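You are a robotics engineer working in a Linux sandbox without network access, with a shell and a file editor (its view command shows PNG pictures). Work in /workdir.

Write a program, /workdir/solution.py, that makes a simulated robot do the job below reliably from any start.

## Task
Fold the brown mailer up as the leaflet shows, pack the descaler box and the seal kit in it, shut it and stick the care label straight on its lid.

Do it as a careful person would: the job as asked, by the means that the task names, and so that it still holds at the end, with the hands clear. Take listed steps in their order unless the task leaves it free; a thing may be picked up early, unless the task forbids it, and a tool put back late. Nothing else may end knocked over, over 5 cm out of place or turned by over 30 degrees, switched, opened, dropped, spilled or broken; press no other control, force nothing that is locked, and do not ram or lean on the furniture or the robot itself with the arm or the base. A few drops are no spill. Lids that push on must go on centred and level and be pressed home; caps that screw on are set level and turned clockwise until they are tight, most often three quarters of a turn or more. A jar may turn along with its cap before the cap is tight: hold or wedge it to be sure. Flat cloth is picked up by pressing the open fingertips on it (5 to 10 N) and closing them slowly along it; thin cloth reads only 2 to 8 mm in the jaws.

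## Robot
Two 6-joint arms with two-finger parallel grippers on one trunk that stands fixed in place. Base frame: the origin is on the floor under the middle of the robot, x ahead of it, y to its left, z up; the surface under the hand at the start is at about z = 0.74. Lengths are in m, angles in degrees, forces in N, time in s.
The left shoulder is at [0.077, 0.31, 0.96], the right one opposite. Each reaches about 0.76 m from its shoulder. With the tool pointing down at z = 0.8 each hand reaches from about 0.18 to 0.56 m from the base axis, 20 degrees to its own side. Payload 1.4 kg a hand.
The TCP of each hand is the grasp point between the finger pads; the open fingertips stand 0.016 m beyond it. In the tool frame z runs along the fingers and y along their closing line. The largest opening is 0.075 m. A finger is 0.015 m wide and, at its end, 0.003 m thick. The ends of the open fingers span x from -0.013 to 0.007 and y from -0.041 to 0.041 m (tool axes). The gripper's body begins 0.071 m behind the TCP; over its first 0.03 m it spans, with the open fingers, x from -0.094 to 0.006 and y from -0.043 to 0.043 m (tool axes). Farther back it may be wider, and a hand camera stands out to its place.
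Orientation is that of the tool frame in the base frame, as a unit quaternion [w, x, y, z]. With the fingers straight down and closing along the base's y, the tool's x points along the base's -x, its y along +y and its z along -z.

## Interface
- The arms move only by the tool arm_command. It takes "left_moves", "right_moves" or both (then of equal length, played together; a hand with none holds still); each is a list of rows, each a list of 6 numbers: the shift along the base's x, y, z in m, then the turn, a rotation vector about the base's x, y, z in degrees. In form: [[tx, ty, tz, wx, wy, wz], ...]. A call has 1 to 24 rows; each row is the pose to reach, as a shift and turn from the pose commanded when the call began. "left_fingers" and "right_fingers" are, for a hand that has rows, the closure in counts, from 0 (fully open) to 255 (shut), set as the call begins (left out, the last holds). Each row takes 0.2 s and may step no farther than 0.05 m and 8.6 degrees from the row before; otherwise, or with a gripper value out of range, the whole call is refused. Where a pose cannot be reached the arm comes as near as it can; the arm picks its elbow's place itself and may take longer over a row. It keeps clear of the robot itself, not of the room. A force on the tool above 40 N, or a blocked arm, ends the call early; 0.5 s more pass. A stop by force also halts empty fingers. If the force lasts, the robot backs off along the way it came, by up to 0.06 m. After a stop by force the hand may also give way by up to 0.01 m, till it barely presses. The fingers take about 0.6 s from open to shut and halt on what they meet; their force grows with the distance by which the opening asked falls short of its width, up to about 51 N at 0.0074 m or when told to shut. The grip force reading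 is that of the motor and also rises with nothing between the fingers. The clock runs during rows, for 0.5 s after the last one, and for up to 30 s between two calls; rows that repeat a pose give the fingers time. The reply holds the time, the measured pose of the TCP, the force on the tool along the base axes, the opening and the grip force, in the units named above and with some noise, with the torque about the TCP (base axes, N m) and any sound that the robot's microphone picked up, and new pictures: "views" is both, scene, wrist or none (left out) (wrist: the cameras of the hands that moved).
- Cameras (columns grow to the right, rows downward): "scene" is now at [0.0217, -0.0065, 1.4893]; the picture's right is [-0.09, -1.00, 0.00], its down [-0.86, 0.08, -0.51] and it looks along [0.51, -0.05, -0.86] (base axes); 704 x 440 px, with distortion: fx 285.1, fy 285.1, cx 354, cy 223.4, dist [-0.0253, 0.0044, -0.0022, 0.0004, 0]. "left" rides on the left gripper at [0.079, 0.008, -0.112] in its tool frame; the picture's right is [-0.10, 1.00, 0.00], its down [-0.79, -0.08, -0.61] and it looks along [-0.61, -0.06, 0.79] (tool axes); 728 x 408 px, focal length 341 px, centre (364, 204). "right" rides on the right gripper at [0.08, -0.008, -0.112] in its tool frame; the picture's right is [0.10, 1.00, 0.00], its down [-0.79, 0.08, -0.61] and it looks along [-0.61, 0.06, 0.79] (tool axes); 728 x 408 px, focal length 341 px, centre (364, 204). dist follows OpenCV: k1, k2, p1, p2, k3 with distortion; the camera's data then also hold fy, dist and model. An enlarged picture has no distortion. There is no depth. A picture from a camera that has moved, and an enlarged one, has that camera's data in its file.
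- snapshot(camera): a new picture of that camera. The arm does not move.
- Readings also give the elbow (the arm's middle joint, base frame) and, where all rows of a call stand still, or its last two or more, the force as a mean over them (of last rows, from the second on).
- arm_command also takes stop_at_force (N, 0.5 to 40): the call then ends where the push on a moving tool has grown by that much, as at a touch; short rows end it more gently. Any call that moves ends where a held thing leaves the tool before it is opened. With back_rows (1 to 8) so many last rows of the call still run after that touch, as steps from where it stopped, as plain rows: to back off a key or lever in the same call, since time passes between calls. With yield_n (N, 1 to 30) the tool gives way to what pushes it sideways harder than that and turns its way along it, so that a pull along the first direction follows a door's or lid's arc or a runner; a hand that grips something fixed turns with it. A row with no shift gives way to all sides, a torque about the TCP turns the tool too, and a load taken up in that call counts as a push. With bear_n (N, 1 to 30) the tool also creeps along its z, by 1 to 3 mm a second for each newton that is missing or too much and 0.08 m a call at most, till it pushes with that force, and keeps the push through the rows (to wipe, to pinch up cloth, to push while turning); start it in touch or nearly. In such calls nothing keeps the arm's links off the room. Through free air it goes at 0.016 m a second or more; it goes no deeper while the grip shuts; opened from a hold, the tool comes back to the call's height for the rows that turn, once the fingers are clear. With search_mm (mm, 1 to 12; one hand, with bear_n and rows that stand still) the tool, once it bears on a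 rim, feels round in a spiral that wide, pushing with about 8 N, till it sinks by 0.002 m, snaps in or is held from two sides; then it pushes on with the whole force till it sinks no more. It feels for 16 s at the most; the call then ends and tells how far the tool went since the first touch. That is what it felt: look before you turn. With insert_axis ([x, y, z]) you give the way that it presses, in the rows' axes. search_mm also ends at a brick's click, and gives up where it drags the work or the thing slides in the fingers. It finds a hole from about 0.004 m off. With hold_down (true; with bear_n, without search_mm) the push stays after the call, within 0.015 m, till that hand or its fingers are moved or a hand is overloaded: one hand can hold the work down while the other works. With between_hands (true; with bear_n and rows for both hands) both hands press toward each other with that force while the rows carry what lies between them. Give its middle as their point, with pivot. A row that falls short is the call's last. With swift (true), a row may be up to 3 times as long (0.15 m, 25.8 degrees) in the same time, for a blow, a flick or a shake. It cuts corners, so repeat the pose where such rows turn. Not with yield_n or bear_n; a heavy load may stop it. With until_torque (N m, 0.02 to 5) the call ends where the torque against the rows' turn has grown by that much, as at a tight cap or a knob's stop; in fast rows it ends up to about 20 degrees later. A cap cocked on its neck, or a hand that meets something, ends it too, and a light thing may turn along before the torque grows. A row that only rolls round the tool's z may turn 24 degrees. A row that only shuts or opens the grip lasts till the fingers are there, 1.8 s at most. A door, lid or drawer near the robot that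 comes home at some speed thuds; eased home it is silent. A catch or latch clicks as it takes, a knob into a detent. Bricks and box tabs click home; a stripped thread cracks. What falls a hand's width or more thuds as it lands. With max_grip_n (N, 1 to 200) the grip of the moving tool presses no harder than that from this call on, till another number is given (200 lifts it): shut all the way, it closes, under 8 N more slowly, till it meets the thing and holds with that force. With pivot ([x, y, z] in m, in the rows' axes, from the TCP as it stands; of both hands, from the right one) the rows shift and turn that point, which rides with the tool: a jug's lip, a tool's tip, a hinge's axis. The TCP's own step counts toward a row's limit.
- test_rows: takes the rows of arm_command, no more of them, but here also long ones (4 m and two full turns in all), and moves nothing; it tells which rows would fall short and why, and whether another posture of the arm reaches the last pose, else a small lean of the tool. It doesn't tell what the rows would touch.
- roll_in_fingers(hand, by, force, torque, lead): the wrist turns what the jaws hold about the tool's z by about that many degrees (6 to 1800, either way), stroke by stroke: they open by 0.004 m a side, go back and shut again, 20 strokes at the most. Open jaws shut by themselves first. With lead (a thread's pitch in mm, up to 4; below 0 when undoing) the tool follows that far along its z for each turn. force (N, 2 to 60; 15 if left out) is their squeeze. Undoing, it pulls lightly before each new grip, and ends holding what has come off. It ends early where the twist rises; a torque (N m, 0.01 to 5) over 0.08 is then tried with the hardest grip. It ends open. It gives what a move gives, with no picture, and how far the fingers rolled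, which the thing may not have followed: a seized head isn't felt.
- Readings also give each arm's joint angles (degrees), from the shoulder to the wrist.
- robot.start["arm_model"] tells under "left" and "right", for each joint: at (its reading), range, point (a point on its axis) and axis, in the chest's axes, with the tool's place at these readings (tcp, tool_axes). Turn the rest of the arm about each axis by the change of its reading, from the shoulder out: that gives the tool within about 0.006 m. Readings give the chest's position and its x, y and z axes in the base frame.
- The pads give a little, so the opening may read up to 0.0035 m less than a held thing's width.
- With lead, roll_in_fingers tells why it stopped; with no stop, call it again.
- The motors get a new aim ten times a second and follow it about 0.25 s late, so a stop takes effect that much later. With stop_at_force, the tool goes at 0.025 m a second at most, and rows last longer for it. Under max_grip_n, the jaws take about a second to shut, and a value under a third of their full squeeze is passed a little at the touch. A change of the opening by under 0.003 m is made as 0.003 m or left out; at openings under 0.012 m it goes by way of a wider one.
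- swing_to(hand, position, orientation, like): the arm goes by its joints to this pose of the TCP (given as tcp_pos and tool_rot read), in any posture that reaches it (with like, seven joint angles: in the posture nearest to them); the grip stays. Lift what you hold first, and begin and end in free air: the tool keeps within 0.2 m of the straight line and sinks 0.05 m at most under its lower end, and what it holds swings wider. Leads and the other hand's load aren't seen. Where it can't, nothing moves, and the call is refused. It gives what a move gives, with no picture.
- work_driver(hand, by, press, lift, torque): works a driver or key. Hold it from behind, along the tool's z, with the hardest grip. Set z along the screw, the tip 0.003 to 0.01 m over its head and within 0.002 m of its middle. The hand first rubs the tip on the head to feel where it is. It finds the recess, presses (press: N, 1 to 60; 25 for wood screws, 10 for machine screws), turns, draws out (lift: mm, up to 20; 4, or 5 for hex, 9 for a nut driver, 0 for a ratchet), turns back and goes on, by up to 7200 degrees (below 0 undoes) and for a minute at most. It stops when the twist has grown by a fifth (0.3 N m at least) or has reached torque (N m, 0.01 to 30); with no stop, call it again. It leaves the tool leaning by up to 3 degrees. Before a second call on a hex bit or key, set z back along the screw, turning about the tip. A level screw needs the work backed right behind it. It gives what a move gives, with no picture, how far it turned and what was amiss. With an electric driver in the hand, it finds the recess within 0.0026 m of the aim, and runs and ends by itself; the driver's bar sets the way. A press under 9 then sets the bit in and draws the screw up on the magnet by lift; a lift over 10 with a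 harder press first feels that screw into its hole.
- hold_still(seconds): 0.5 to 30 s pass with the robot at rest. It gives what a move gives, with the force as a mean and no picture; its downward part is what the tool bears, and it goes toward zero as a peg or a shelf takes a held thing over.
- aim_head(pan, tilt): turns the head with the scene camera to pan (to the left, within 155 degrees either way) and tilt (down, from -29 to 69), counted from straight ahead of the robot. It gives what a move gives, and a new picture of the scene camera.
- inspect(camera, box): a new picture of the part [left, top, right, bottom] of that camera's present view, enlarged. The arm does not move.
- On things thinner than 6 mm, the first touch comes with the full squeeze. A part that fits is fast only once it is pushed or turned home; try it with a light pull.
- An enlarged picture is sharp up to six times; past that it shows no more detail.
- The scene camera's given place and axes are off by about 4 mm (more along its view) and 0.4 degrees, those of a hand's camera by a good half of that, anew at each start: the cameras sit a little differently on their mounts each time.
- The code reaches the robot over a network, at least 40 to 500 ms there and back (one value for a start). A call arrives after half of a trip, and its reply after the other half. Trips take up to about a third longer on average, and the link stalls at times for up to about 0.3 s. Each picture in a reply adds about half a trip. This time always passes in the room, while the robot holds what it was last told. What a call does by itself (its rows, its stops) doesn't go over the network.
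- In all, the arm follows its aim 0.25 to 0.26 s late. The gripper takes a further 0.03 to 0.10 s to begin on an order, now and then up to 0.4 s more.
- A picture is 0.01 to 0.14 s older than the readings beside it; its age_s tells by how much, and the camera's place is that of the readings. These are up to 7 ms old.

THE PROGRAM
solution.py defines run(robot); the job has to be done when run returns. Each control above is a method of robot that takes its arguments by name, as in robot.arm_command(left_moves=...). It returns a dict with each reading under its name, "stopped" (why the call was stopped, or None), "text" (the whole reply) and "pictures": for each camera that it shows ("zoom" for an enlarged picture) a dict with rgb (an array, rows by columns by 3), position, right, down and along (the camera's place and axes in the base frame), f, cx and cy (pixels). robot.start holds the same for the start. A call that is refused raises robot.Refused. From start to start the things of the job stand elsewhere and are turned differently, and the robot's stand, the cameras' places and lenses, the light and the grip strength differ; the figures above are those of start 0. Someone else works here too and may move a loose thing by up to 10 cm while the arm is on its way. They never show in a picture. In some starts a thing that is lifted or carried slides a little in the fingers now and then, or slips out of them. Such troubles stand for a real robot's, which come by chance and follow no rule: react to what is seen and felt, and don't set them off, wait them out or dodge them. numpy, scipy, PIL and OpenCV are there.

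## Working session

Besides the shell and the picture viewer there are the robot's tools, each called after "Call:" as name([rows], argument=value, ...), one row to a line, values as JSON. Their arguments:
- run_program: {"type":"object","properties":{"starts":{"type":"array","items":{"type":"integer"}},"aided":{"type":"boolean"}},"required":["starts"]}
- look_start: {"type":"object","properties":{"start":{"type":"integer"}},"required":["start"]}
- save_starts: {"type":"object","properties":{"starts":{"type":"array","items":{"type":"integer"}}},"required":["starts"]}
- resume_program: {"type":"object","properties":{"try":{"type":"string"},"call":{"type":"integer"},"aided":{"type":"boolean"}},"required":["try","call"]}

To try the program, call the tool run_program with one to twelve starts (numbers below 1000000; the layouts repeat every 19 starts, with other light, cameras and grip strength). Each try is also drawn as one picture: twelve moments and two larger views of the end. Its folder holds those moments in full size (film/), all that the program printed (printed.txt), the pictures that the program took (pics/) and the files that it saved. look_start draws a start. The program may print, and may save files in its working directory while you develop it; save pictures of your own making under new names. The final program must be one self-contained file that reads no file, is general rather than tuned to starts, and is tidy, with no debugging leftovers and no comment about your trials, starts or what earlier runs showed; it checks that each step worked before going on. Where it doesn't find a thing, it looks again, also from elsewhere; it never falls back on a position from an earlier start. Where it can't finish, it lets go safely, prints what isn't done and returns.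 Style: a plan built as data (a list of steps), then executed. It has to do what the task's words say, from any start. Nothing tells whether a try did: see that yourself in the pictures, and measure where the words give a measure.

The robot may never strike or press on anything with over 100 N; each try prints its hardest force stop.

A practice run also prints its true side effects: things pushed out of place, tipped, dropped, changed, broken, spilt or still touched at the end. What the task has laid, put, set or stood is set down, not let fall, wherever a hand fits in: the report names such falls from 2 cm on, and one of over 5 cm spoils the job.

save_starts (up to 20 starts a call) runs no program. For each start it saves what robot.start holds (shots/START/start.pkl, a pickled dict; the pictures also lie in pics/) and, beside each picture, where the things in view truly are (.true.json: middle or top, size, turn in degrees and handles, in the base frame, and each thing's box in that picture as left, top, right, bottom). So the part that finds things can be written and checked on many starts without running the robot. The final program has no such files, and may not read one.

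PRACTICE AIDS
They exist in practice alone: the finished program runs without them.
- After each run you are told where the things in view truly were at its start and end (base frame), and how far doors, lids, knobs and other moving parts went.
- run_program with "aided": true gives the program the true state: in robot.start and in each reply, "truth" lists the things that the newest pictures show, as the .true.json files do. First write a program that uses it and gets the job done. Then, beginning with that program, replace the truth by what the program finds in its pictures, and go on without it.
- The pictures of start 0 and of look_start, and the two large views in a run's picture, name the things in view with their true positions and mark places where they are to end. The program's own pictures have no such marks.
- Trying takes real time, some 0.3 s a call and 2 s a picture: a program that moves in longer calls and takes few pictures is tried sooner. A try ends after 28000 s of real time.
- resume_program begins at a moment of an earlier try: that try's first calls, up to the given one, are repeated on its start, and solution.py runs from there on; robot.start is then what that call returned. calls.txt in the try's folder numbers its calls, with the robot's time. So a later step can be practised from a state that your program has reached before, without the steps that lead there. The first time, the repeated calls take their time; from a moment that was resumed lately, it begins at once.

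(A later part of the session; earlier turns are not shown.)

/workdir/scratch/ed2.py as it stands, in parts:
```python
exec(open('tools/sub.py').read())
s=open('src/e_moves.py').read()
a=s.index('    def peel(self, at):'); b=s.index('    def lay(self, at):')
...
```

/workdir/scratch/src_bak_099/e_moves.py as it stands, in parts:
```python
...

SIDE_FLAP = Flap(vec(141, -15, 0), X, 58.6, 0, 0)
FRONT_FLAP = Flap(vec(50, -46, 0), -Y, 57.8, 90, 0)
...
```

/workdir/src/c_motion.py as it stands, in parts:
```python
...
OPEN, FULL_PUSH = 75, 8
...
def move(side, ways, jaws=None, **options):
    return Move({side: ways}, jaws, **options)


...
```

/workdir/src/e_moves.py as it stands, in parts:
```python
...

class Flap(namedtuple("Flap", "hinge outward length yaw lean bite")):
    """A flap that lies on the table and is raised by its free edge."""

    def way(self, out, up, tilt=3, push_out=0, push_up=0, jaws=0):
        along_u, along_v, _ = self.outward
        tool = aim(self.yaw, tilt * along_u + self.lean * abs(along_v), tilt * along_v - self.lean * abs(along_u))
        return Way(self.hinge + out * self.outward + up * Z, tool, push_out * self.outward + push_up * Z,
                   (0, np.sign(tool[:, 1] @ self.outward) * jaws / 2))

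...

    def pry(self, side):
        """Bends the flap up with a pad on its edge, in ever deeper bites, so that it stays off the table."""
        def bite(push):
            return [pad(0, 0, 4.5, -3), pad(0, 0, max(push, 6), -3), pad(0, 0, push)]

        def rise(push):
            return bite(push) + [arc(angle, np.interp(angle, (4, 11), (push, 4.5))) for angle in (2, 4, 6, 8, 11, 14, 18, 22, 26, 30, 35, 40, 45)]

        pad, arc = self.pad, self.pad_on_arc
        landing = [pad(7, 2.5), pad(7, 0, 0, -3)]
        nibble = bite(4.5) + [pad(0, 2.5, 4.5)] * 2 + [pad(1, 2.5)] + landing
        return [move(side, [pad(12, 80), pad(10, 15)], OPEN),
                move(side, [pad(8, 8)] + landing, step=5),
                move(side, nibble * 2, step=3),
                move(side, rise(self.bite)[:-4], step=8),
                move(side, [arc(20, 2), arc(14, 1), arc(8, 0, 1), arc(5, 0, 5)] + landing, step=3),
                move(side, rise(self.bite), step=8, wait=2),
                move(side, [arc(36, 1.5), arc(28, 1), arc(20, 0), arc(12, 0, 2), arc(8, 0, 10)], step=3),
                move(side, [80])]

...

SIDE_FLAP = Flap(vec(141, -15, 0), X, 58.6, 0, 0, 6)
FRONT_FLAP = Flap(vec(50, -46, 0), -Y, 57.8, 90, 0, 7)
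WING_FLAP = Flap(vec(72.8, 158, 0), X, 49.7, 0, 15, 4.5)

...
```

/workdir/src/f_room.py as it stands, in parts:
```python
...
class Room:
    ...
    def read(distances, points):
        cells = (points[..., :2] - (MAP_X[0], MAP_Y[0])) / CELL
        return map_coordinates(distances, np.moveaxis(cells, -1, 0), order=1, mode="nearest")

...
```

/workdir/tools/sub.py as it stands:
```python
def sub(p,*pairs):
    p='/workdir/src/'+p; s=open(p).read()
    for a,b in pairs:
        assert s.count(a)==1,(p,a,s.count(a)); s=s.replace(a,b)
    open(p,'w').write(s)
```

```bash
cd /workdir; python3 - <<'P'
exec(open('tools/sub.py').read())
s=open('src/e_moves.py').read()
a=s.index('    def pry(self, side):'); b=s.index('                move(side, [arc(36, 1.5)')
sub('e_moves.py',(s[a:b],'''    def pry(self, side):
        """Bends the flap up with a pad on its edge, in three ever deeper bites, so that it stays off the table.

        The fingertip creeps up to the edge, for it rides up off the table when it slides fast.
        """
        pad, arc = self.pad, self.pad_on_arc
        landing = [pad(7, 2.5), pad(7, 0, 0, -3)]
        bite = move(side, [pad(7, 0, 0, -1.5), pad(0, 0, 4.5, -1.5)], step=.45)
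        rise = [arc(angle) for angle in (0, 2, 4, 6, 8, 11, 14, 18, 22, 26, 30, 35, 40, 45)]
        return [move(side, [pad(12, 80), pad(10, 15)], OPEN),
                move(side, [pad(8, 8)] + landing, step=5),
                bite,
                move(side, [arc(0), arc(2.5), arc(2.5), pad(1, 2.5)] + landing, step=2),
                bite,
                move(side, rise[:10], step=8),
                move(side, [arc(20, 2), arc(14, 1), arc(8, 0, 1), arc(5, 0, 5)] + landing, step=3),
                bite,
                move(side, rise, step=8, wait=2),
'''),("yaw lean bite","yaw lean"),("58.6, 0, 0, 6)","58.6, 0, 0)"),("90, 0, 7)","90, 0)"),("0, 15, 4.5)","0, 15)"))
P
cat src/f_room.py; grep -n -A14 "^\[11\]" runs/122_start414/printed.txt | cut -c1-220; grep -n "goal" runs/122_start414/printed.txt | cut -c1-200
```

```text
# ---------------------------------------------------------------- room to work

MAP_X, MAP_Y, CELL = np.arange(100, 900, 4), np.arange(-700, 700, 4), 4
TRUNK_FRONT, TRUNK_TOP, SHOULDER_RADIUS = 172, 105, 60
GRIPPER = FINGERTIP + vec(*[(x, way * half, -back) for way in (1, -1) for x, half, back in (
    (0, 3, 0), (-20, 6, 16), (-45, 14, 46), (-75, 21, 64), (7, 23, 71), (-94, 43, 80), (-45, 43, 87), (7, 43, 87),
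    (-94, 43, 117), (7, 43, 117), (58, 25, 107), (100, 25, 107), (100, 25, 150))])
BLANK_RIM = np.vstack([edge_blends([BLANK], 9)[0] @ BLANK, BLANK])
LID_UP_RIM = BLANK_RIM[BLANK_RIM[:, 1] < 50]
TRAY_RIM = grid(np.linspace(-81, 81, 7), [-47, 47], [0])
Poses = namedtuple("Poses", "tcp tool force point")
Stage = namedtuple("Stage", "rim poses")


def signed_distance(mask):
    """Distance to a region of the map, below zero inside it."""
    return CELL * (distance_transform_edt(~mask) - distance_transform_edt(mask))


def strain(margins):
    """Grows steeply as margins, in mm, run out."""
    margins = np.asarray(margins)
    return np.where(margins > 0, np.exp(-np.abs(margins) / 8), 1 - margins / 4).sum()


def poses_of(moves, side):
    """The waypoints of one hand in these moves."""
    ways = [way for each in moves for way in each.ways.get(side, []) if isinstance(way, Way)]
    at, tool, force, point = map(np.array, zip(*(for_hand(way, side) for way in ways)))
    return Poses(at - apply(tool, point), tool, force, point)


class Room:
    """Where the table ends and where things stand on it."""

    def __init__(self, view, table, mailer, goods, label):
        seen, cells = hues(view, table), grid(MAP_X, MAP_Y, [0])

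        def on_map(mask):
            return np.uint8(view.sample(np.float32(mask), view.project(cells)) > .5).reshape(len(MAP_X), len(MAP_Y))

        def near(frame, half_length, half_width):
            return (np.abs(frame.into(cells)[:, :2]) < (half_length, half_width)).all(1).reshape(bare.shape)

        bare = on_map(bare_table(seen))
        top = np.maximum.accumulate(outline(bare)) > 0
        self.to_edge = signed_distance(~top)
        things = (self.to_edge > 8) & (bare == 0) & (cv2.dilate(on_map(cover(view, mailer)), np.ones((3, 3))) == 0)
        things = cv2.morphologyEx(np.uint8(things), cv2.MORPH_OPEN, np.ones((3, 3))) > 0
        if label:
            things |= near(label, LABEL.length / 2, LABEL.width / 2)
        low = np.any([near(frame, 70, 60) for frame in goods] + [np.zeros_like(things)], 0)
        self.to_board, self.to_tall_things = signed_distance(things & low), signed_distance(things & ~low)
        self.board_shift = np.zeros(3)

    def with_board_shifted(self, shift):
        room = copy(self)
        room.board_shift = shift
        return room

    @staticmethod
    def read(distances, points):
        cells = (points[..., :2] - (MAP_X[0], MAP_Y[0])) / CELL
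        return map_coordinates(distances, np.moveaxis(cells, -1, 0), order=1, mode="nearest")

    def to_things(self, points):
        return np.minimum(self.read(self.to_tall_things, points), self.read(self.to_board, points - self.board_shift))

    def on_table(self, points):
        return self.read(self.to_edge, points) > 3

    def hand_margins(self, arm, poses, frame):
        """What these poses leave to the joints' limits, the trunk, low things and tall things."""
        tcp, tool = frame.out(poses.tcp), frame.axes @ poses.tool
        joints = arm.joints_for(tcp, tool)
        # The robot keeps clear of its trunk by where the hand is sent to, so the first newtons of each push have to fit in.
        force = poses.force * FULL_PUSH / np.maximum(np.linalg.norm(poses.force, axis=1, keepdims=True), FULL_PUSH)
        sent = arm.forward(joints + arm.give(joints, force @ frame.axes.T, poses.point))
        body, read_body = (at[:, None] + GRIPPER @ axes.transpose(0, 2, 1) for at, axes in ((tcp, tool), sent))
        read_body = np.where(np.isnan(read_body), body, read_body)
        body[:, :2] += apply(tool, poses.point - FINGERTIP)[:, None]
        height, from_shoulder = body[..., 2], np.linalg.norm((read_body - arm.base)[..., :2], axis=-1)
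        return vec(arm.margin(joints).min(),
                   min(np.maximum(read_body[..., 0] - TRUNK_FRONT, read_body[..., 2] - TRUNK_TOP).min(), from_shoulder.min() - SHOULDER_RADIUS),
                   np.maximum(self.to_things(body) - 6, height - 30).min(),
                   np.maximum(self.read(self.to_tall_things, body) - 8, height - 80).min())

    def front_overhang(self, frame):
        """How far the front wall's edge stands out over the table's, where it is lifted."""
        return -self.read(self.to_edge, frame.out([FRONT_FLAP.pad(0, 0).at]))[0]

    def mailer_margins(self, rim, frame):
        overhang = self.front_overhang(frame)
        # The card may get wedged under a leaning thing, whose foot lies nearer than it looks.
        return vec(min(self.to_things(frame.out(rim)).min() - 8, self.read(self.to_tall_things, frame.out(rim)).min() - 18),
                   self.read(self.to_edge, frame.out(vec((-205, -25, 0), (205, -25, 0), (-80, -46, 0), (80, -46, 0)))).min(),
                   max(-overhang - 6, overhang - 8))

    def hand_strain(self, arms, moves, frame, reaching_for_a_thing=False):
        sides = {side for each in moves for side in each.ways}
        return sum(strain(self.hand_margins(arms[side], poses_of(moves, side), frame)[:2 if reaching_for_a_thing else 4])
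                   for side in sides)

    def work_strain(self, arms, stages, frame):
        """The strain of the next stage of the work, and a little of the later ones', for which the mailer can be moved again."""
        strains = [strain(self.mailer_margins(rim, frame)) + sum(strain(self.hand_margins(arms[side], poses[side], frame)) for side in HAND)
                   for rim, poses in stages]
        return strains[0] + np.log1p(strains[1:]).sum() / 2

    def work_place(self, arms, stages, now):
        """Where the mailer should lie for these stages of the work, and the strain that is left there."""
        def score(pose):
            return -self.work_strain(arms, stages, Frame(*pose)) - now.gap_to(Frame(*pose)) / 500

        seeds = sorted(grid([345, 375, 405], np.arange(-120, 81, 40), [-100, -90, -80]), key=score)[-3:]
        place = Frame(*max((climb(score, seed, (2, 3, 1)) for seed in [now.pose, *seeds]), key=lambda found: found[1])[0])
        return place, self.work_strain(arms, stages, place)

    def edge_to_shove(self, arms, board, blank, stages):
        """The board's edge to push on where the board lies on the blank or crowds these stages of the work, else None."""
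        def strain_after(edge):
            shift = -SHOVE * edge.axes @ X
            rim = board.out(grid(np.linspace(-.5, .5, 5) * BOARD.length, np.linspace(-.5, .5, 3) * BOARD.width, [0])) + shift
            return (self.with_board_shifted(shift).work_place(arms, stages, blank)[1] + self.best_shove(arms, edge)[0]
                    + strain([self.read(self.to_tall_things, rim).min(), self.read(self.to_edge, rim).min()]))

        ways = sorted(ways_off_blank(board, blank), key=lambda way: way[1])
        if ways[0][1] > 9:
            return ways[0][0]
        now = self.work_place(arms, stages, blank)[1]
        strains = {edge: strain_after(edge) for edge, distance in ways if distance < SHOVE and now > 1.8}
        return min((edge for edge in strains if strains[edge] < now - .8), key=strains.get, default=None)

    def best_pin(self, arms, side, blank, force):
        """The way of pressing on the flat blank that leaves a hand the most room; in the frame AHEAD."""
        spots = [spot for spot in blank.out(grid([-110, -35, 35, 110], [0], [0]).tolist() + [(0, 140, 0)]) if self.read(self.to_edge, spot[None]) > 20]
        pins = [pin_down(side, AHEAD.into(spot) * (side, 1, 1), lean, force) for spot in spots for lean in (0, -22)]
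        return min(pins, key=lambda moves: self.hand_strain(arms, moves, AHEAD))

    def best_shove(self, arms, edge, height=2):
        shoves = [shove_board(tilt, height) for tilt in (0, 8, -12)]
        return min(((self.hand_strain(arms, moves, edge, True), moves) for moves in shoves), key=lambda each: each[0])

    def slide_path(self, rim, start, goal):
        """Poses close together along which the mailer slides past the things on the table."""
        first, last = (frame.shifted(*BLANK_MIDDLE[:2]).pose for frame in (start, goal))
        shares, knots = np.linspace(0, 1, 25), np.linspace(0, 1, 5)

        def along(vias, end):
            return np.column_stack([np.interp(shares, knots, column) for column in np.vstack([first, vias.reshape(3, 3), end]).T])

        def score(vias, end):
            poses = along(vias, end)
            rims = poses[:, None] * (1, 1, 0) + (rim - BLANK_MIDDLE) @ turn(Z, poses[:, 2]).transpose(0, 2, 1)
            strains = [strain([things, edge - 70]) for things, edge in
                       zip(self.to_things(rims).min(1), self.read(self.to_edge, poses))]
            steps = np.linalg.norm(np.diff(poses, axis=0) * (1, 1, 2), axis=1)
            return -steps @ (1 + np.convolve(strains, (1, 1), "valid")) - steps @ steps / 20

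        turning = wrap(last[2] - first[2])
        ends = [vec(*last[:2], first[2] + each) for each in (turning, turning - 360 * np.sign(turning)) if abs(each) < 260]
        vias, _, end = max(((*climb(lambda vias: score(vias, end), np.linspace(first, end, 5)[1:4].ravel(), (3, 3, 2) * 3), end)
                            for end in ends), key=lambda found: found[1])
        return [Frame(*pose).shifted(*-BLANK_MIDDLE[:2]) for pose in along(vias, end)]

    def best_stroke(self, arms, path, flat):
        """The way of dragging the mailer along a path that leaves the hands the most room."""
        def stroke_strain(spots, leans):
            tracks = np.array([frame.out(spots) for frame in path])
            margins = [(tracks[:, 1, 1] - tracks[:, 0, 1]).min() - 150, self.read(self.to_edge, tracks).min() - 10]
            moves = dragging(path, spots, leans, tilt)
            hands = [self.hand_margins(arms[side], poses_of(moves, side), AHEAD) for side in HAND]
            return strain(np.concatenate([margins, *hands])) - sum(leans) / 500 - np.ptp(tracks[len(path) // 2, :, 1]) / 1000

        pairs = ((110, 0), (-110, 0)), ((0, -70), (0, 160)), ((110, -10), (-50, 140)), ((-110, -10), (50, 140))
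        pairs, tilt = (pairs, 10) if flat else ([((126, 0), (-126, 0))], 30)
        choices = [(vec((*pair[way], 2.5), (*pair[1 - way], 2.5)), leans) for pair in pairs for way in (0, 1)
                   for leans in ((0, 0), (0, -22), (-22, 0), (-22, -22))]
        return dragging(path, *min(choices, key=lambda choice: stroke_strain(*choice)), tilt)

    def free_spot(self, arms, mailer, lean):
        """A bare place left of the mailer where goods can be set down and taken again by a hand that leans well over."""
        def spot_strain(spot):
            rim = spot.out(grid([-45, 0, 45], [-45, 0, 45], [0]))
            margins = self.to_things(rim).min(), self.read(self.to_edge, rim).min(), -mailer.into(rim)[:, 0].max() - 130
            return strain(margins) + self.hand_strain(arms, take_goods(LEFT, 0, lean) + take_goods(LEFT, 0, -33), spot)

        return min((Frame(x, y, -90) for x, y in grid(np.arange(280, 560, 20), np.arange(60, 460, 20))), key=spot_strain)

    def label_grip_and_place(self, arms, label, now):
        """The grip on the label and the place of the shut mailer that leave the hands the most room."""
        def peel_strain(grip):
            moves = grip.approach(FEEDER.height * Z) + grip.peel(FEEDER.height * Z)
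            return self.hand_strain(arms, moves, label, True) + grip.slope / 20 + abs(grip.swing) / 80

        def best_place(grip):
            moves = grip.lay(LABEL_ON_LID) + press_label(LEFT, LABEL_ON_LID)
            poses = {side: poses_of(moves, side) for side in HAND}

            def score(pose):
                goal = Frame(*pose)
                rim = goal.out(TRAY_RIM)
                margins = [self.hand_margins(arms[side], poses[side], goal) for side in HAND]
                margins.append([self.to_things(rim).min() - 10, self.read(self.to_edge, rim).min() - 10])
                return -strain(np.concatenate(margins)) - self.hand_strain(arms, carrying(now, goal), now) - now.gap_to(goal) / 500

            pose, top = climb(score, now.pose + (25, 0, 20), (4, 4, 2))
            return top - peel_strain(grip), grip, Frame(*pose)

        grips = [min((LabelGrip(swing, slope) for slope in (16, 22, 28, 34, 40, 46)), key=peel_strain) for swing in (-15, 0, 15, 28)]
        return max(map(best_place, grips), key=lambda found: found[0])[1:]


def board_under(goods):
    """The board, while the goods still lie side by side on it."""
    first, second = (frame.origin for frame in goods)
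    return abs(np.linalg.norm(second - first) - BOARD.length / 2) < 20 and Frame(*(first + second)[:2] / 2, heading(second - first))


def ways_off_blank(board, blank):
    """Yields each edge of the board, and how far the board has to be pushed by it to be clear of the blank."""
    for quarter, (length, width) in enumerate([BOARD[:2], BOARD[1::-1]] * 2):
        edge = board.shifted(0, 0, 90 * quarter).shifted(length / 2, 0)
        rim = edge.into(blank.out(BLANK_RIM))
        yield edge, 7 - rim[np.abs(rim[:, 1]) < width / 2 + 3, 0].min(initial=7)


def dragging(path, spots, leans, tilt):
    """Both hands press on spots of the blank and drag it along a path; in the frame AHEAD."""
    stages = {}
    for side, spot, lean in zip(HAND, spots, leans):
        tool = aim(0, tilt, lean)
        track = np.array([AHEAD.into(frame.out(spot)) for frame in path]) * (side, 1, 1)
        track += (track - track[0]) * (.05 + 3 / max(np.linalg.norm(track[-1] - track[0]), 6))
        steps = np.gradient(track, axis=0)
        pulls = 3 * steps / max(np.linalg.norm(steps, axis=1).mean(), 10 / len(track)) - 4 * Z
        stages[side] = ([Way(track[0] + 90 * Z, tool)], [Way(track[0] + 6 * Z, tool)], [Way(track[0], tool), Way(track[0], tool, -4 * Z)],
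                        [Way(at, tool, pull) for at, pull in zip(track, pulls)] + [Way(track[-1], tool, -Z), 30],
                        [Way(track[-1] + (60, 0, 110), aim(0, 22, lean))])
    return [Move({side: stages[side][k] for side in HAND}, 0, step) for k, step in enumerate((25, 25, 3, 8, 25))]


47:[11] raise the lid  #256 [410.2 -93.6 -90.6] e[-4.8  8.4  0.4] s0.98 
48-  #260 [414.4 -99.1 -90.4] e[-4.6  7.9  0.6] s0.98 
49-  #264 [414.9 -99.4 -90.5] e[-5.1  8.6  0.5] s0.98 
50-  #268 [ 418.1 -103.4  -90.2] e[-4.9  8.6  0.8] s0.98 
51-  #272 [ 418.5 -103.6  -90.3] e[-4.5  8.4  0.7] s0.98 
52-  #276 [ 423.1 -109.   -90.1] e[-4.9  9.  -0.1] s0.97 
53-  #285 [ 424.3 -110.2  -89.8] e[-4.7  7.8  0.2] s0.98 bw=34/34 rlw=27/36
54-
55-[12] fold up the back wall  goal [402.3 -95.2 -94.8] [30. 78. 17.] [11. 95. 56. 42.] [ 59.  50.  18. 140.] 0.93 now 5.67
56-  #289 [ 421.4 -107.6  -90.1] e[-4.6  8.4 -0.1] s0.99 rlw=22/33
57-  #298 [270.6 -78.4 -99.5] e[-64.4 -10.4  19.5] s0.33 bw=46/7 rlw=-7/9 riw=-25/10 liw=-80/13
58-  #299 [269.1 -81.1 -99.8] e[-65.9 -13.1  19.2] s0.02 bw=29/7 rlw=21/9 riw=-15/10 liw=-5/13
59-  #301 [ 330.4  -57.8 -119.8] e[-4.6 10.2 -0.8] s0.30 fw=48/18 rlw=51/9
60-  #302 [ 331.2  -59.1 -119.3] e[-3.8  8.9 -0.3] s0.69 fw=34/18
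61-  #311 [ 378.3  -91.1 -106.3] e[-4.7  8.9  0.7] s0.93 fw=33/18 bw=-0/7
9:[3] clear the board out of the way  goal [ 403. -101.  -91.] [34. 84. 20.] [32. 47. 51. 21.] [27. 44. 22. 88.] 0.29 now 145.61
12:[4] slide the blank to where both hands reach it  goal [403. -95. -95.] [29. 78. 17.] [12. 95. 55. 42.] [ 59.  49.  18. 140.] 0.89 now 78.69
15:  goal [403. -95. -95.] [29. 78. 17.] [12. 95. 55. 42.] [ 59.  49.  18. 140.] 0.89 now 1.03
35:  goal [403. -95. -95.] [29. 78. 17.] [12. 95. 55. 42.] [ 58.  51.  18. 140.] 0.93 now 2.82
37:  goal [402.6 -93.8 -94.5] [29. 78. 17.] [11. 95. 55. 42.] [ 61.  50.  17. 139.] 0.92 now 0.92
55:[12] fold up the back wall  goal [402.3 -95.2 -94.8] [30. 78. 17.] [11. 95. 56. 42.] [ 59.  50.  18. 140.] 0.93 now 5.67
68:  goal [403. -95. -95.] [29. 78. 17.] [12. 95. 55. 42.] [ 58.  51.  18. 140.] 0.93 now 3.52
70:  goal [403. -95. -95.] [29. 78. 17.] [12. 95. 55. 42.] [ 58.  51.  18. 140.] 0.93 now 3.26
78:  goal [402.3 -93.6 -94.5] [29. 78. 17.] [11. 95. 55. 42.] [ 61.  49.  17. 139.] 0.93 now 3.04
80:  goal [403. -95. -95.] [29. 78. 17.] [12. 95. 55. 42.] [ 58.  51.  18. 140.] 0.93 now 2.98
82:  goal [402.6 -93.6 -94.6] [29. 78. 17.] [11. 95. 55. 42.] [ 61.  50.  17. 139.] 0.93 now 2.87
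90:  goal [403. -95. -95.] [29. 78. 17.] [12. 95. 55. 42.] [ 58.  51.  18. 140.] 0.93 now 1.40
92:  goal [401.5 -95.3 -95. ] [30. 77. 16.] [11. 94. 55. 42.] [ 60.  49.  18. 141.] 0.93 now 1.13
```

View /workdir/runs/122_start414/film.png

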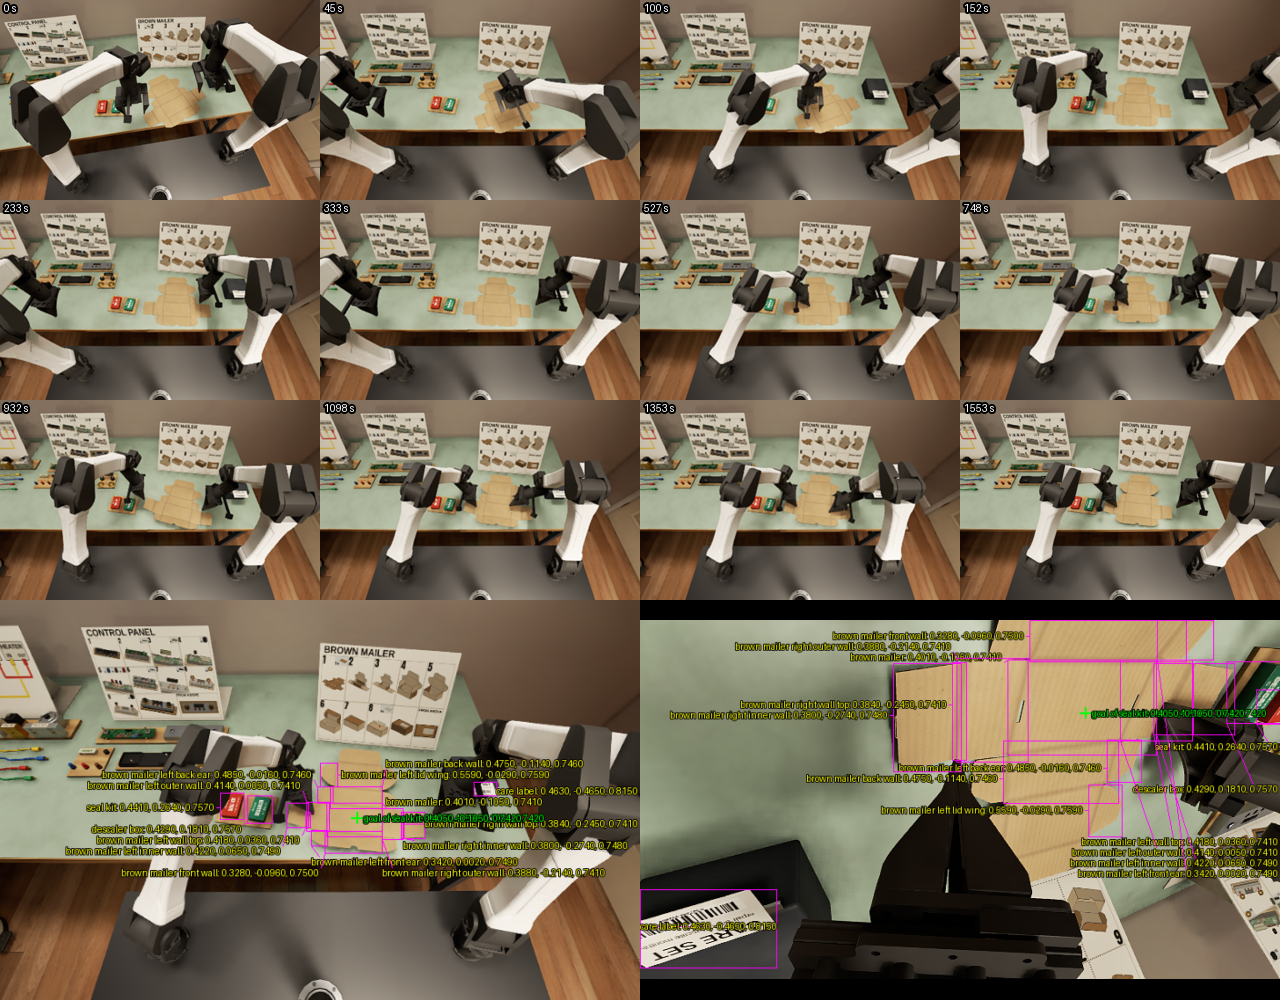

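```bash
cd /workdir; sed -n 36,125p runs/122_start414/printed.txt | cut -c1-170 | grep -v "^  goal"; python3 tools/lg.py 122.414 252 298 | cut -c1-200
```

```text
  #202 [402.6 -93.8 -94.5] e[-4.4  8.2  0.5] s0.97 
  #210 [402.5 -93.8 -94.4] e[-4.5  8.2  0.6] s0.97 
  #222 [405.2 -94.  -92.9] e[-4.8  9.   0.1] s0.97 fw=1/3
   ! 226 stopped in row 18 (left hand): the force on the tool passed its limit at 40 N (the readings are from after the stop); the commanded pose is now the measured one
  #235 [409.4 -93.  -90.8] e[-4.6  9.   0.2] s0.98 fw=16/18

[10] pry up the right lid wing  #238 [409.2 -92.5 -90.9] e[-4.8  8.5  0.1] s0.98 
  #242 [409.6 -93.3 -90.9] e[-4.4  8.7  0.1] s0.99 
  #253 [409.9 -93.6 -90.5] e[-5.1  8.4  0.5] s0.99 rlw=23/23

[11] raise the lid  #256 [410.2 -93.6 -90.6] e[-4.8  8.4  0.4] s0.98 
  #260 [414.4 -99.1 -90.4] e[-4.6  7.9  0.6] s0.98 
  #264 [414.9 -99.4 -90.5] e[-5.1  8.6  0.5] s0.98 
  #268 [ 418.1 -103.4  -90.2] e[-4.9  8.6  0.8] s0.98 
  #272 [ 418.5 -103.6  -90.3] e[-4.5  8.4  0.7] s0.98 
  #276 [ 423.1 -109.   -90.1] e[-4.9  9.  -0.1] s0.97 
  #285 [ 424.3 -110.2  -89.8] e[-4.7  7.8  0.2] s0.98 bw=34/34 rlw=27/36

[12] fold up the back wall  goal [402.3 -95.2 -94.8] [30. 78. 17.] [11. 95. 56. 42.] [ 59.  50.  18. 140.] 0.93 now 5.67
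  #289 [ 421.4 -107.6  -90.1] e[-4.6  8.4 -0.1] s0.99 rlw=22/33
  #298 [270.6 -78.4 -99.5] e[-64.4 -10.4  19.5] s0.33 bw=46/7 rlw=-7/9 riw=-25/10 liw=-80/13
  #299 [269.1 -81.1 -99.8] e[-65.9 -13.1  19.2] s0.02 bw=29/7 rlw=21/9 riw=-15/10 liw=-5/13
  #301 [ 330.4  -57.8 -119.8] e[-4.6 10.2 -0.8] s0.30 fw=48/18 rlw=51/9
  #302 [ 331.2  -59.1 -119.3] e[-3.8  8.9 -0.3] s0.69 fw=34/18
  #311 [ 378.3  -91.1 -106.3] e[-4.7  8.9  0.7] s0.93 fw=33/18 bw=-0/7
  #312 [ 378.3  -91.2 -106.3] e[-4.7  8.8  0.7] s0.92 fw=33/18 bw=-0/7
  #321 [ 385.8  -95.1 -102.7] e[-4.2  8.9  0.3] s0.93 fw=34/18 bw=-0/7
  #322 [ 385.7  -95.2 -102.7] e[-4.3  8.8  0.3] s0.91 fw=34/18 bw=-0/7
  #331 [ 387.6  -95.8 -101.7] e[-4.4  9.2  0.3] s0.91 fw=34/18 bw=-0/7
  #340 [ 388.9  -95.7 -100.6] e[-4.1  9.3  0.4] s0.91 fw=35/18 bw=-0/7
  #349 [390.2 -96.6 -99.9] e[-4.8  9.4  0.1] s0.91 fw=35/18 bw=-0/7
  #360 [392.  -96.  -99.2] e[-5.   9.  -0.2] s0.93 fw=35/18 bw=-0/7
  #371 [393.8 -96.7 -98.4] e[-5.2  9.3  0.6] s0.92 fw=35/18 bw=-0/7
  #376 [393.1 -97.1 -98.3] e[-4.9  8.9  0.7] s0.99 
  #383 [392.7 -97.  -98.3] e[-5.3  9.   0.7] s0.98 bw=9/10 lid=0/-1 rbe=0/0 rlw=8/10 lbe=2/0
  #390 [392.7 -97.  -98.3] e[-5.3  9.   0.7] s0.94 bw=11/10 lid=0/-1 rbe=1/0 rlw=9/10 lbe=3/0
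  #397 [392.7 -97.  -98.3] e[-5.3  9.   0.7] s0.99 bw=9/10 lid=1/-1 rbe=1/0 rlw=8/10 lbe=2/0
Trying again to fold up the back wall, as the back wall does not stay where it was folded.
  #404 [394.3 -96.6 -98.5] e[-4.7  9.4  0.5] s0.89 fw=35/18 bw=1/11
  #413 [394.9 -96.1 -98.1] e[-4.1  8.9 -0.1] s0.91 fw=35/18 bw=1/11
  #424 [396.6 -96.6 -97.6] e[-4.4  9.4  0.4] s0.91 fw=35/18 bw=1/11
  #435 [397.3 -95.9 -97.2] e[-4.7  9.1 -0.2] s0.91 fw=35/18 bw=1/11
  #442 [396.1 -96.5 -97. ] e[-4.9  8.5 -0. ] s0.97 
  #449 [395.9 -96.5 -97. ] e[-5.1  8.5  0. ] s0.98 bw=9/10 lid=-1/-1 rbe=1/0 rlw=9/10 lbe=3/0
  #456 [396.  -96.5 -97. ] e[-5.   8.5  0. ] s0.94 bw=11/10 lid=0/-1 rbe=1/0 rlw=9/10 lbe=2/0
  #463 [395.8 -96.5 -97. ] e[-5.2  8.5  0. ] s0.98 bw=9/10 lid=-1/-1 rbe=1/0 rlw=9/10 lbe=3/0
Trying again to fold up the back wall, as the back wall does not stay where it was folded.
  #470 [397.3 -96.  -97.2] e[-4.7  9.  -0.2] s0.92 fw=36/18 bw=1/10
  #479 [397.5 -95.3 -97. ] e[-4.5  9.7  0. ] s0.91 fw=34/18 bw=1/10
  #486 [396.  -95.9 -96.7] e[-5.   9.1  0.3] s0.98 
  #493 [395.9 -96.  -96.7] e[-5.1  9.   0.3] s0.98 bw=11/10 lid=-1/-0 rbe=1/0 rlw=9/10 lbe=3/0
  #500 [395.9 -96.  -96.7] e[-5.1  9.   0.3] s0.98 bw=9/10 lid=1/-1 rbe=1/0 rlw=9/10 lbe=2/0
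  #507 [395.9 -96.  -96.7] e[-5.1  9.   0.3] s0.98 bw=9/10 lid=1/-1 rbe=1/0 rlw=9/10 lbe=3/0
MOVED
  #290 brown mailer [-79.  37.   1.] near 206 in fold up the back wall
  #295 brown mailer [-7.  7.  0.] near 124 in fold up the back wall
  #308 brown mailer [ 48. -32.   0.] near 125 in fold up the back wall
  #318 brown mailer [ 8. -4.  0.] near 128 in fold up the back wall
  #329 brown mailer [1. 0. 8.] near 133 in fold up the back wall
  #335 brown mailer [-1.  0. -8.] near 127 in fold up the back wall
  #338 brown mailer [0. 1. 8.] near 132 in fold up the back wall
  #347 brown mailer [1. 0. 8.] near 133 in fold up the back wall
  #355 brown mailer [-1.  0. -8.] near 125 in fold up the back wall
  #358 brown mailer [1. 1. 8.] near 132 in fold up the back wall
  #366 brown mailer [-1.  0. -8.] near 127 in fold up the back wall
  #369 brown mailer [ 2. -1.  8.] near 133 in fold up the back wall
  #375 brown mailer [-1.  0. -8.] near 127 in fold up the back wall
  #402 brown mailer [1. 0. 8.] near 168 in fold up the back wall
  #408 brown mailer [-1.  0. -8.] near 124 in fold up the back wall
  #411 brown mailer [1. 1. 8.] near 133 in fold up the back wall
  #422 brown mailer [1. 0. 8.] near 131 in fold up the back wall
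  #430 brown mailer [-1.  0. -8.] near 124 in fold up the back wall
  #433 brown mailer [1. 1. 8.] near 132 in fold up the back wall
  #441 brown mailer [-1.  0. -8.] near 124 in fold up the back wall
  #468 brown mailer [1. 0. 8.] near 168 in fold up the back wall
  #477 brown mailer [1. 0. 8.] near 130 in fold up the back wall
  #485 brown mailer [-1.  0. -8.] near 124 in fold up the back wall

==========================================================================================================================================================================
 TROUBLE in [12] fold up the back wall: the back wall does not stay where it was folded calls 507 real 1306 sim 1552.5 clicks 0 retries ['186 pry up the front wall', '397
#252 r[190 -17 113]e[ 0 3 -2]w75 @[ 415. -102. 0.] -91.0 t0
#255 
#258 l[-36 -10 0]e[-1 2 -3]w0 @[ 419. -107. 0.] -91.0 t0
#259 l[-37 -17 -10]e[ -2 -5 -13]w0 
#262 @[ 420. -108. 0.] -91.0 t0
#263 
#266 l[-37 -9 0]e[-1 3 -3]w0 @[ 423. -112. 0.] -91.0 t0
#267 l[-40 -14 -9]e[ -4 -2 -12]w0 
#270 
#271 
#274 l[-34 -9 0]e[ 0 3 -3]w0 @[ 428. -117. 0.] -90.0 t0
#275 l[-38 -16 -11]e[ -4 -4 -14]w0 @[ 428. -118. 0.] -90.0 t0
#277 r[132 161 81]e[-1 4 1]w0 
#278 r[131 163 13]e[-2 5 1]w0 
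#279 r[117 161 4]e[-3 3 0]w0 
#280 r[109 161 18]e[-4 3 -1]w0 rlw=37
#281 r[ 76 159 5]e[-1 3 1]w0 rlw=52
#282 r[ 73 137 60]e[ 3 5 -6]w0 bw=32 lid=6 rlw=55 @[ 429. -118. 0.] -90.0 t0
#283 r[71 77 93]e[13 17 3]w0 bw=73 rlw=30
#284 r[ 64 159 30]e[ 2 10 6]w0 bw=34 lid=4 rlw=36
#287 lid=2 rlw=33 @[ 427. -117. 0.] -90.0 t0
#288 @[ 426. -116. 0.] -90.0 t0
#290 r[125 3 94]e[-1 3 1]w0 bw=30 rlw=29 @[347. -79. 1.] -116.0 t1
#291 l[-134 2 82]e[ -8 2 -11]w0 @[347. -79. 0.] -116.0 t0
#292 r[125 3 94]e[-1 3 1]w0 l[-134 2 81]e[ -8 2 -11]w0 
#293 r[127 5 10]e[1 5 2]w0 l[-134 0 4]e[-8 0 -5]w0 bw=2 lid=-2 rlw=8 @[347. -78. 0.] -117.0 t0
#294 r[128 4 2]e[2 4 0]w0 l[-135 0 1]e[-9 0 -1]w0 lid=-0 rlw=-0
#295 r[113 -27 3]e[ 1 7 -27]w0 l[-141 -1 2]e[ 0 10 -28]w0 @[340. -71. 0.] -120.0 t0
#296 r[111 -30 29]e[-1 4 -1]w0 l[-148 -11 21]e[-7 0 -9]w0 bw=7 rlw=9 @[335. -68. 5.] -119.0 t7
#297 r[170 -29 113]e[-1 5 0]w0 l[-209 -12 102]e[ -8 -1 -10]w0 
```

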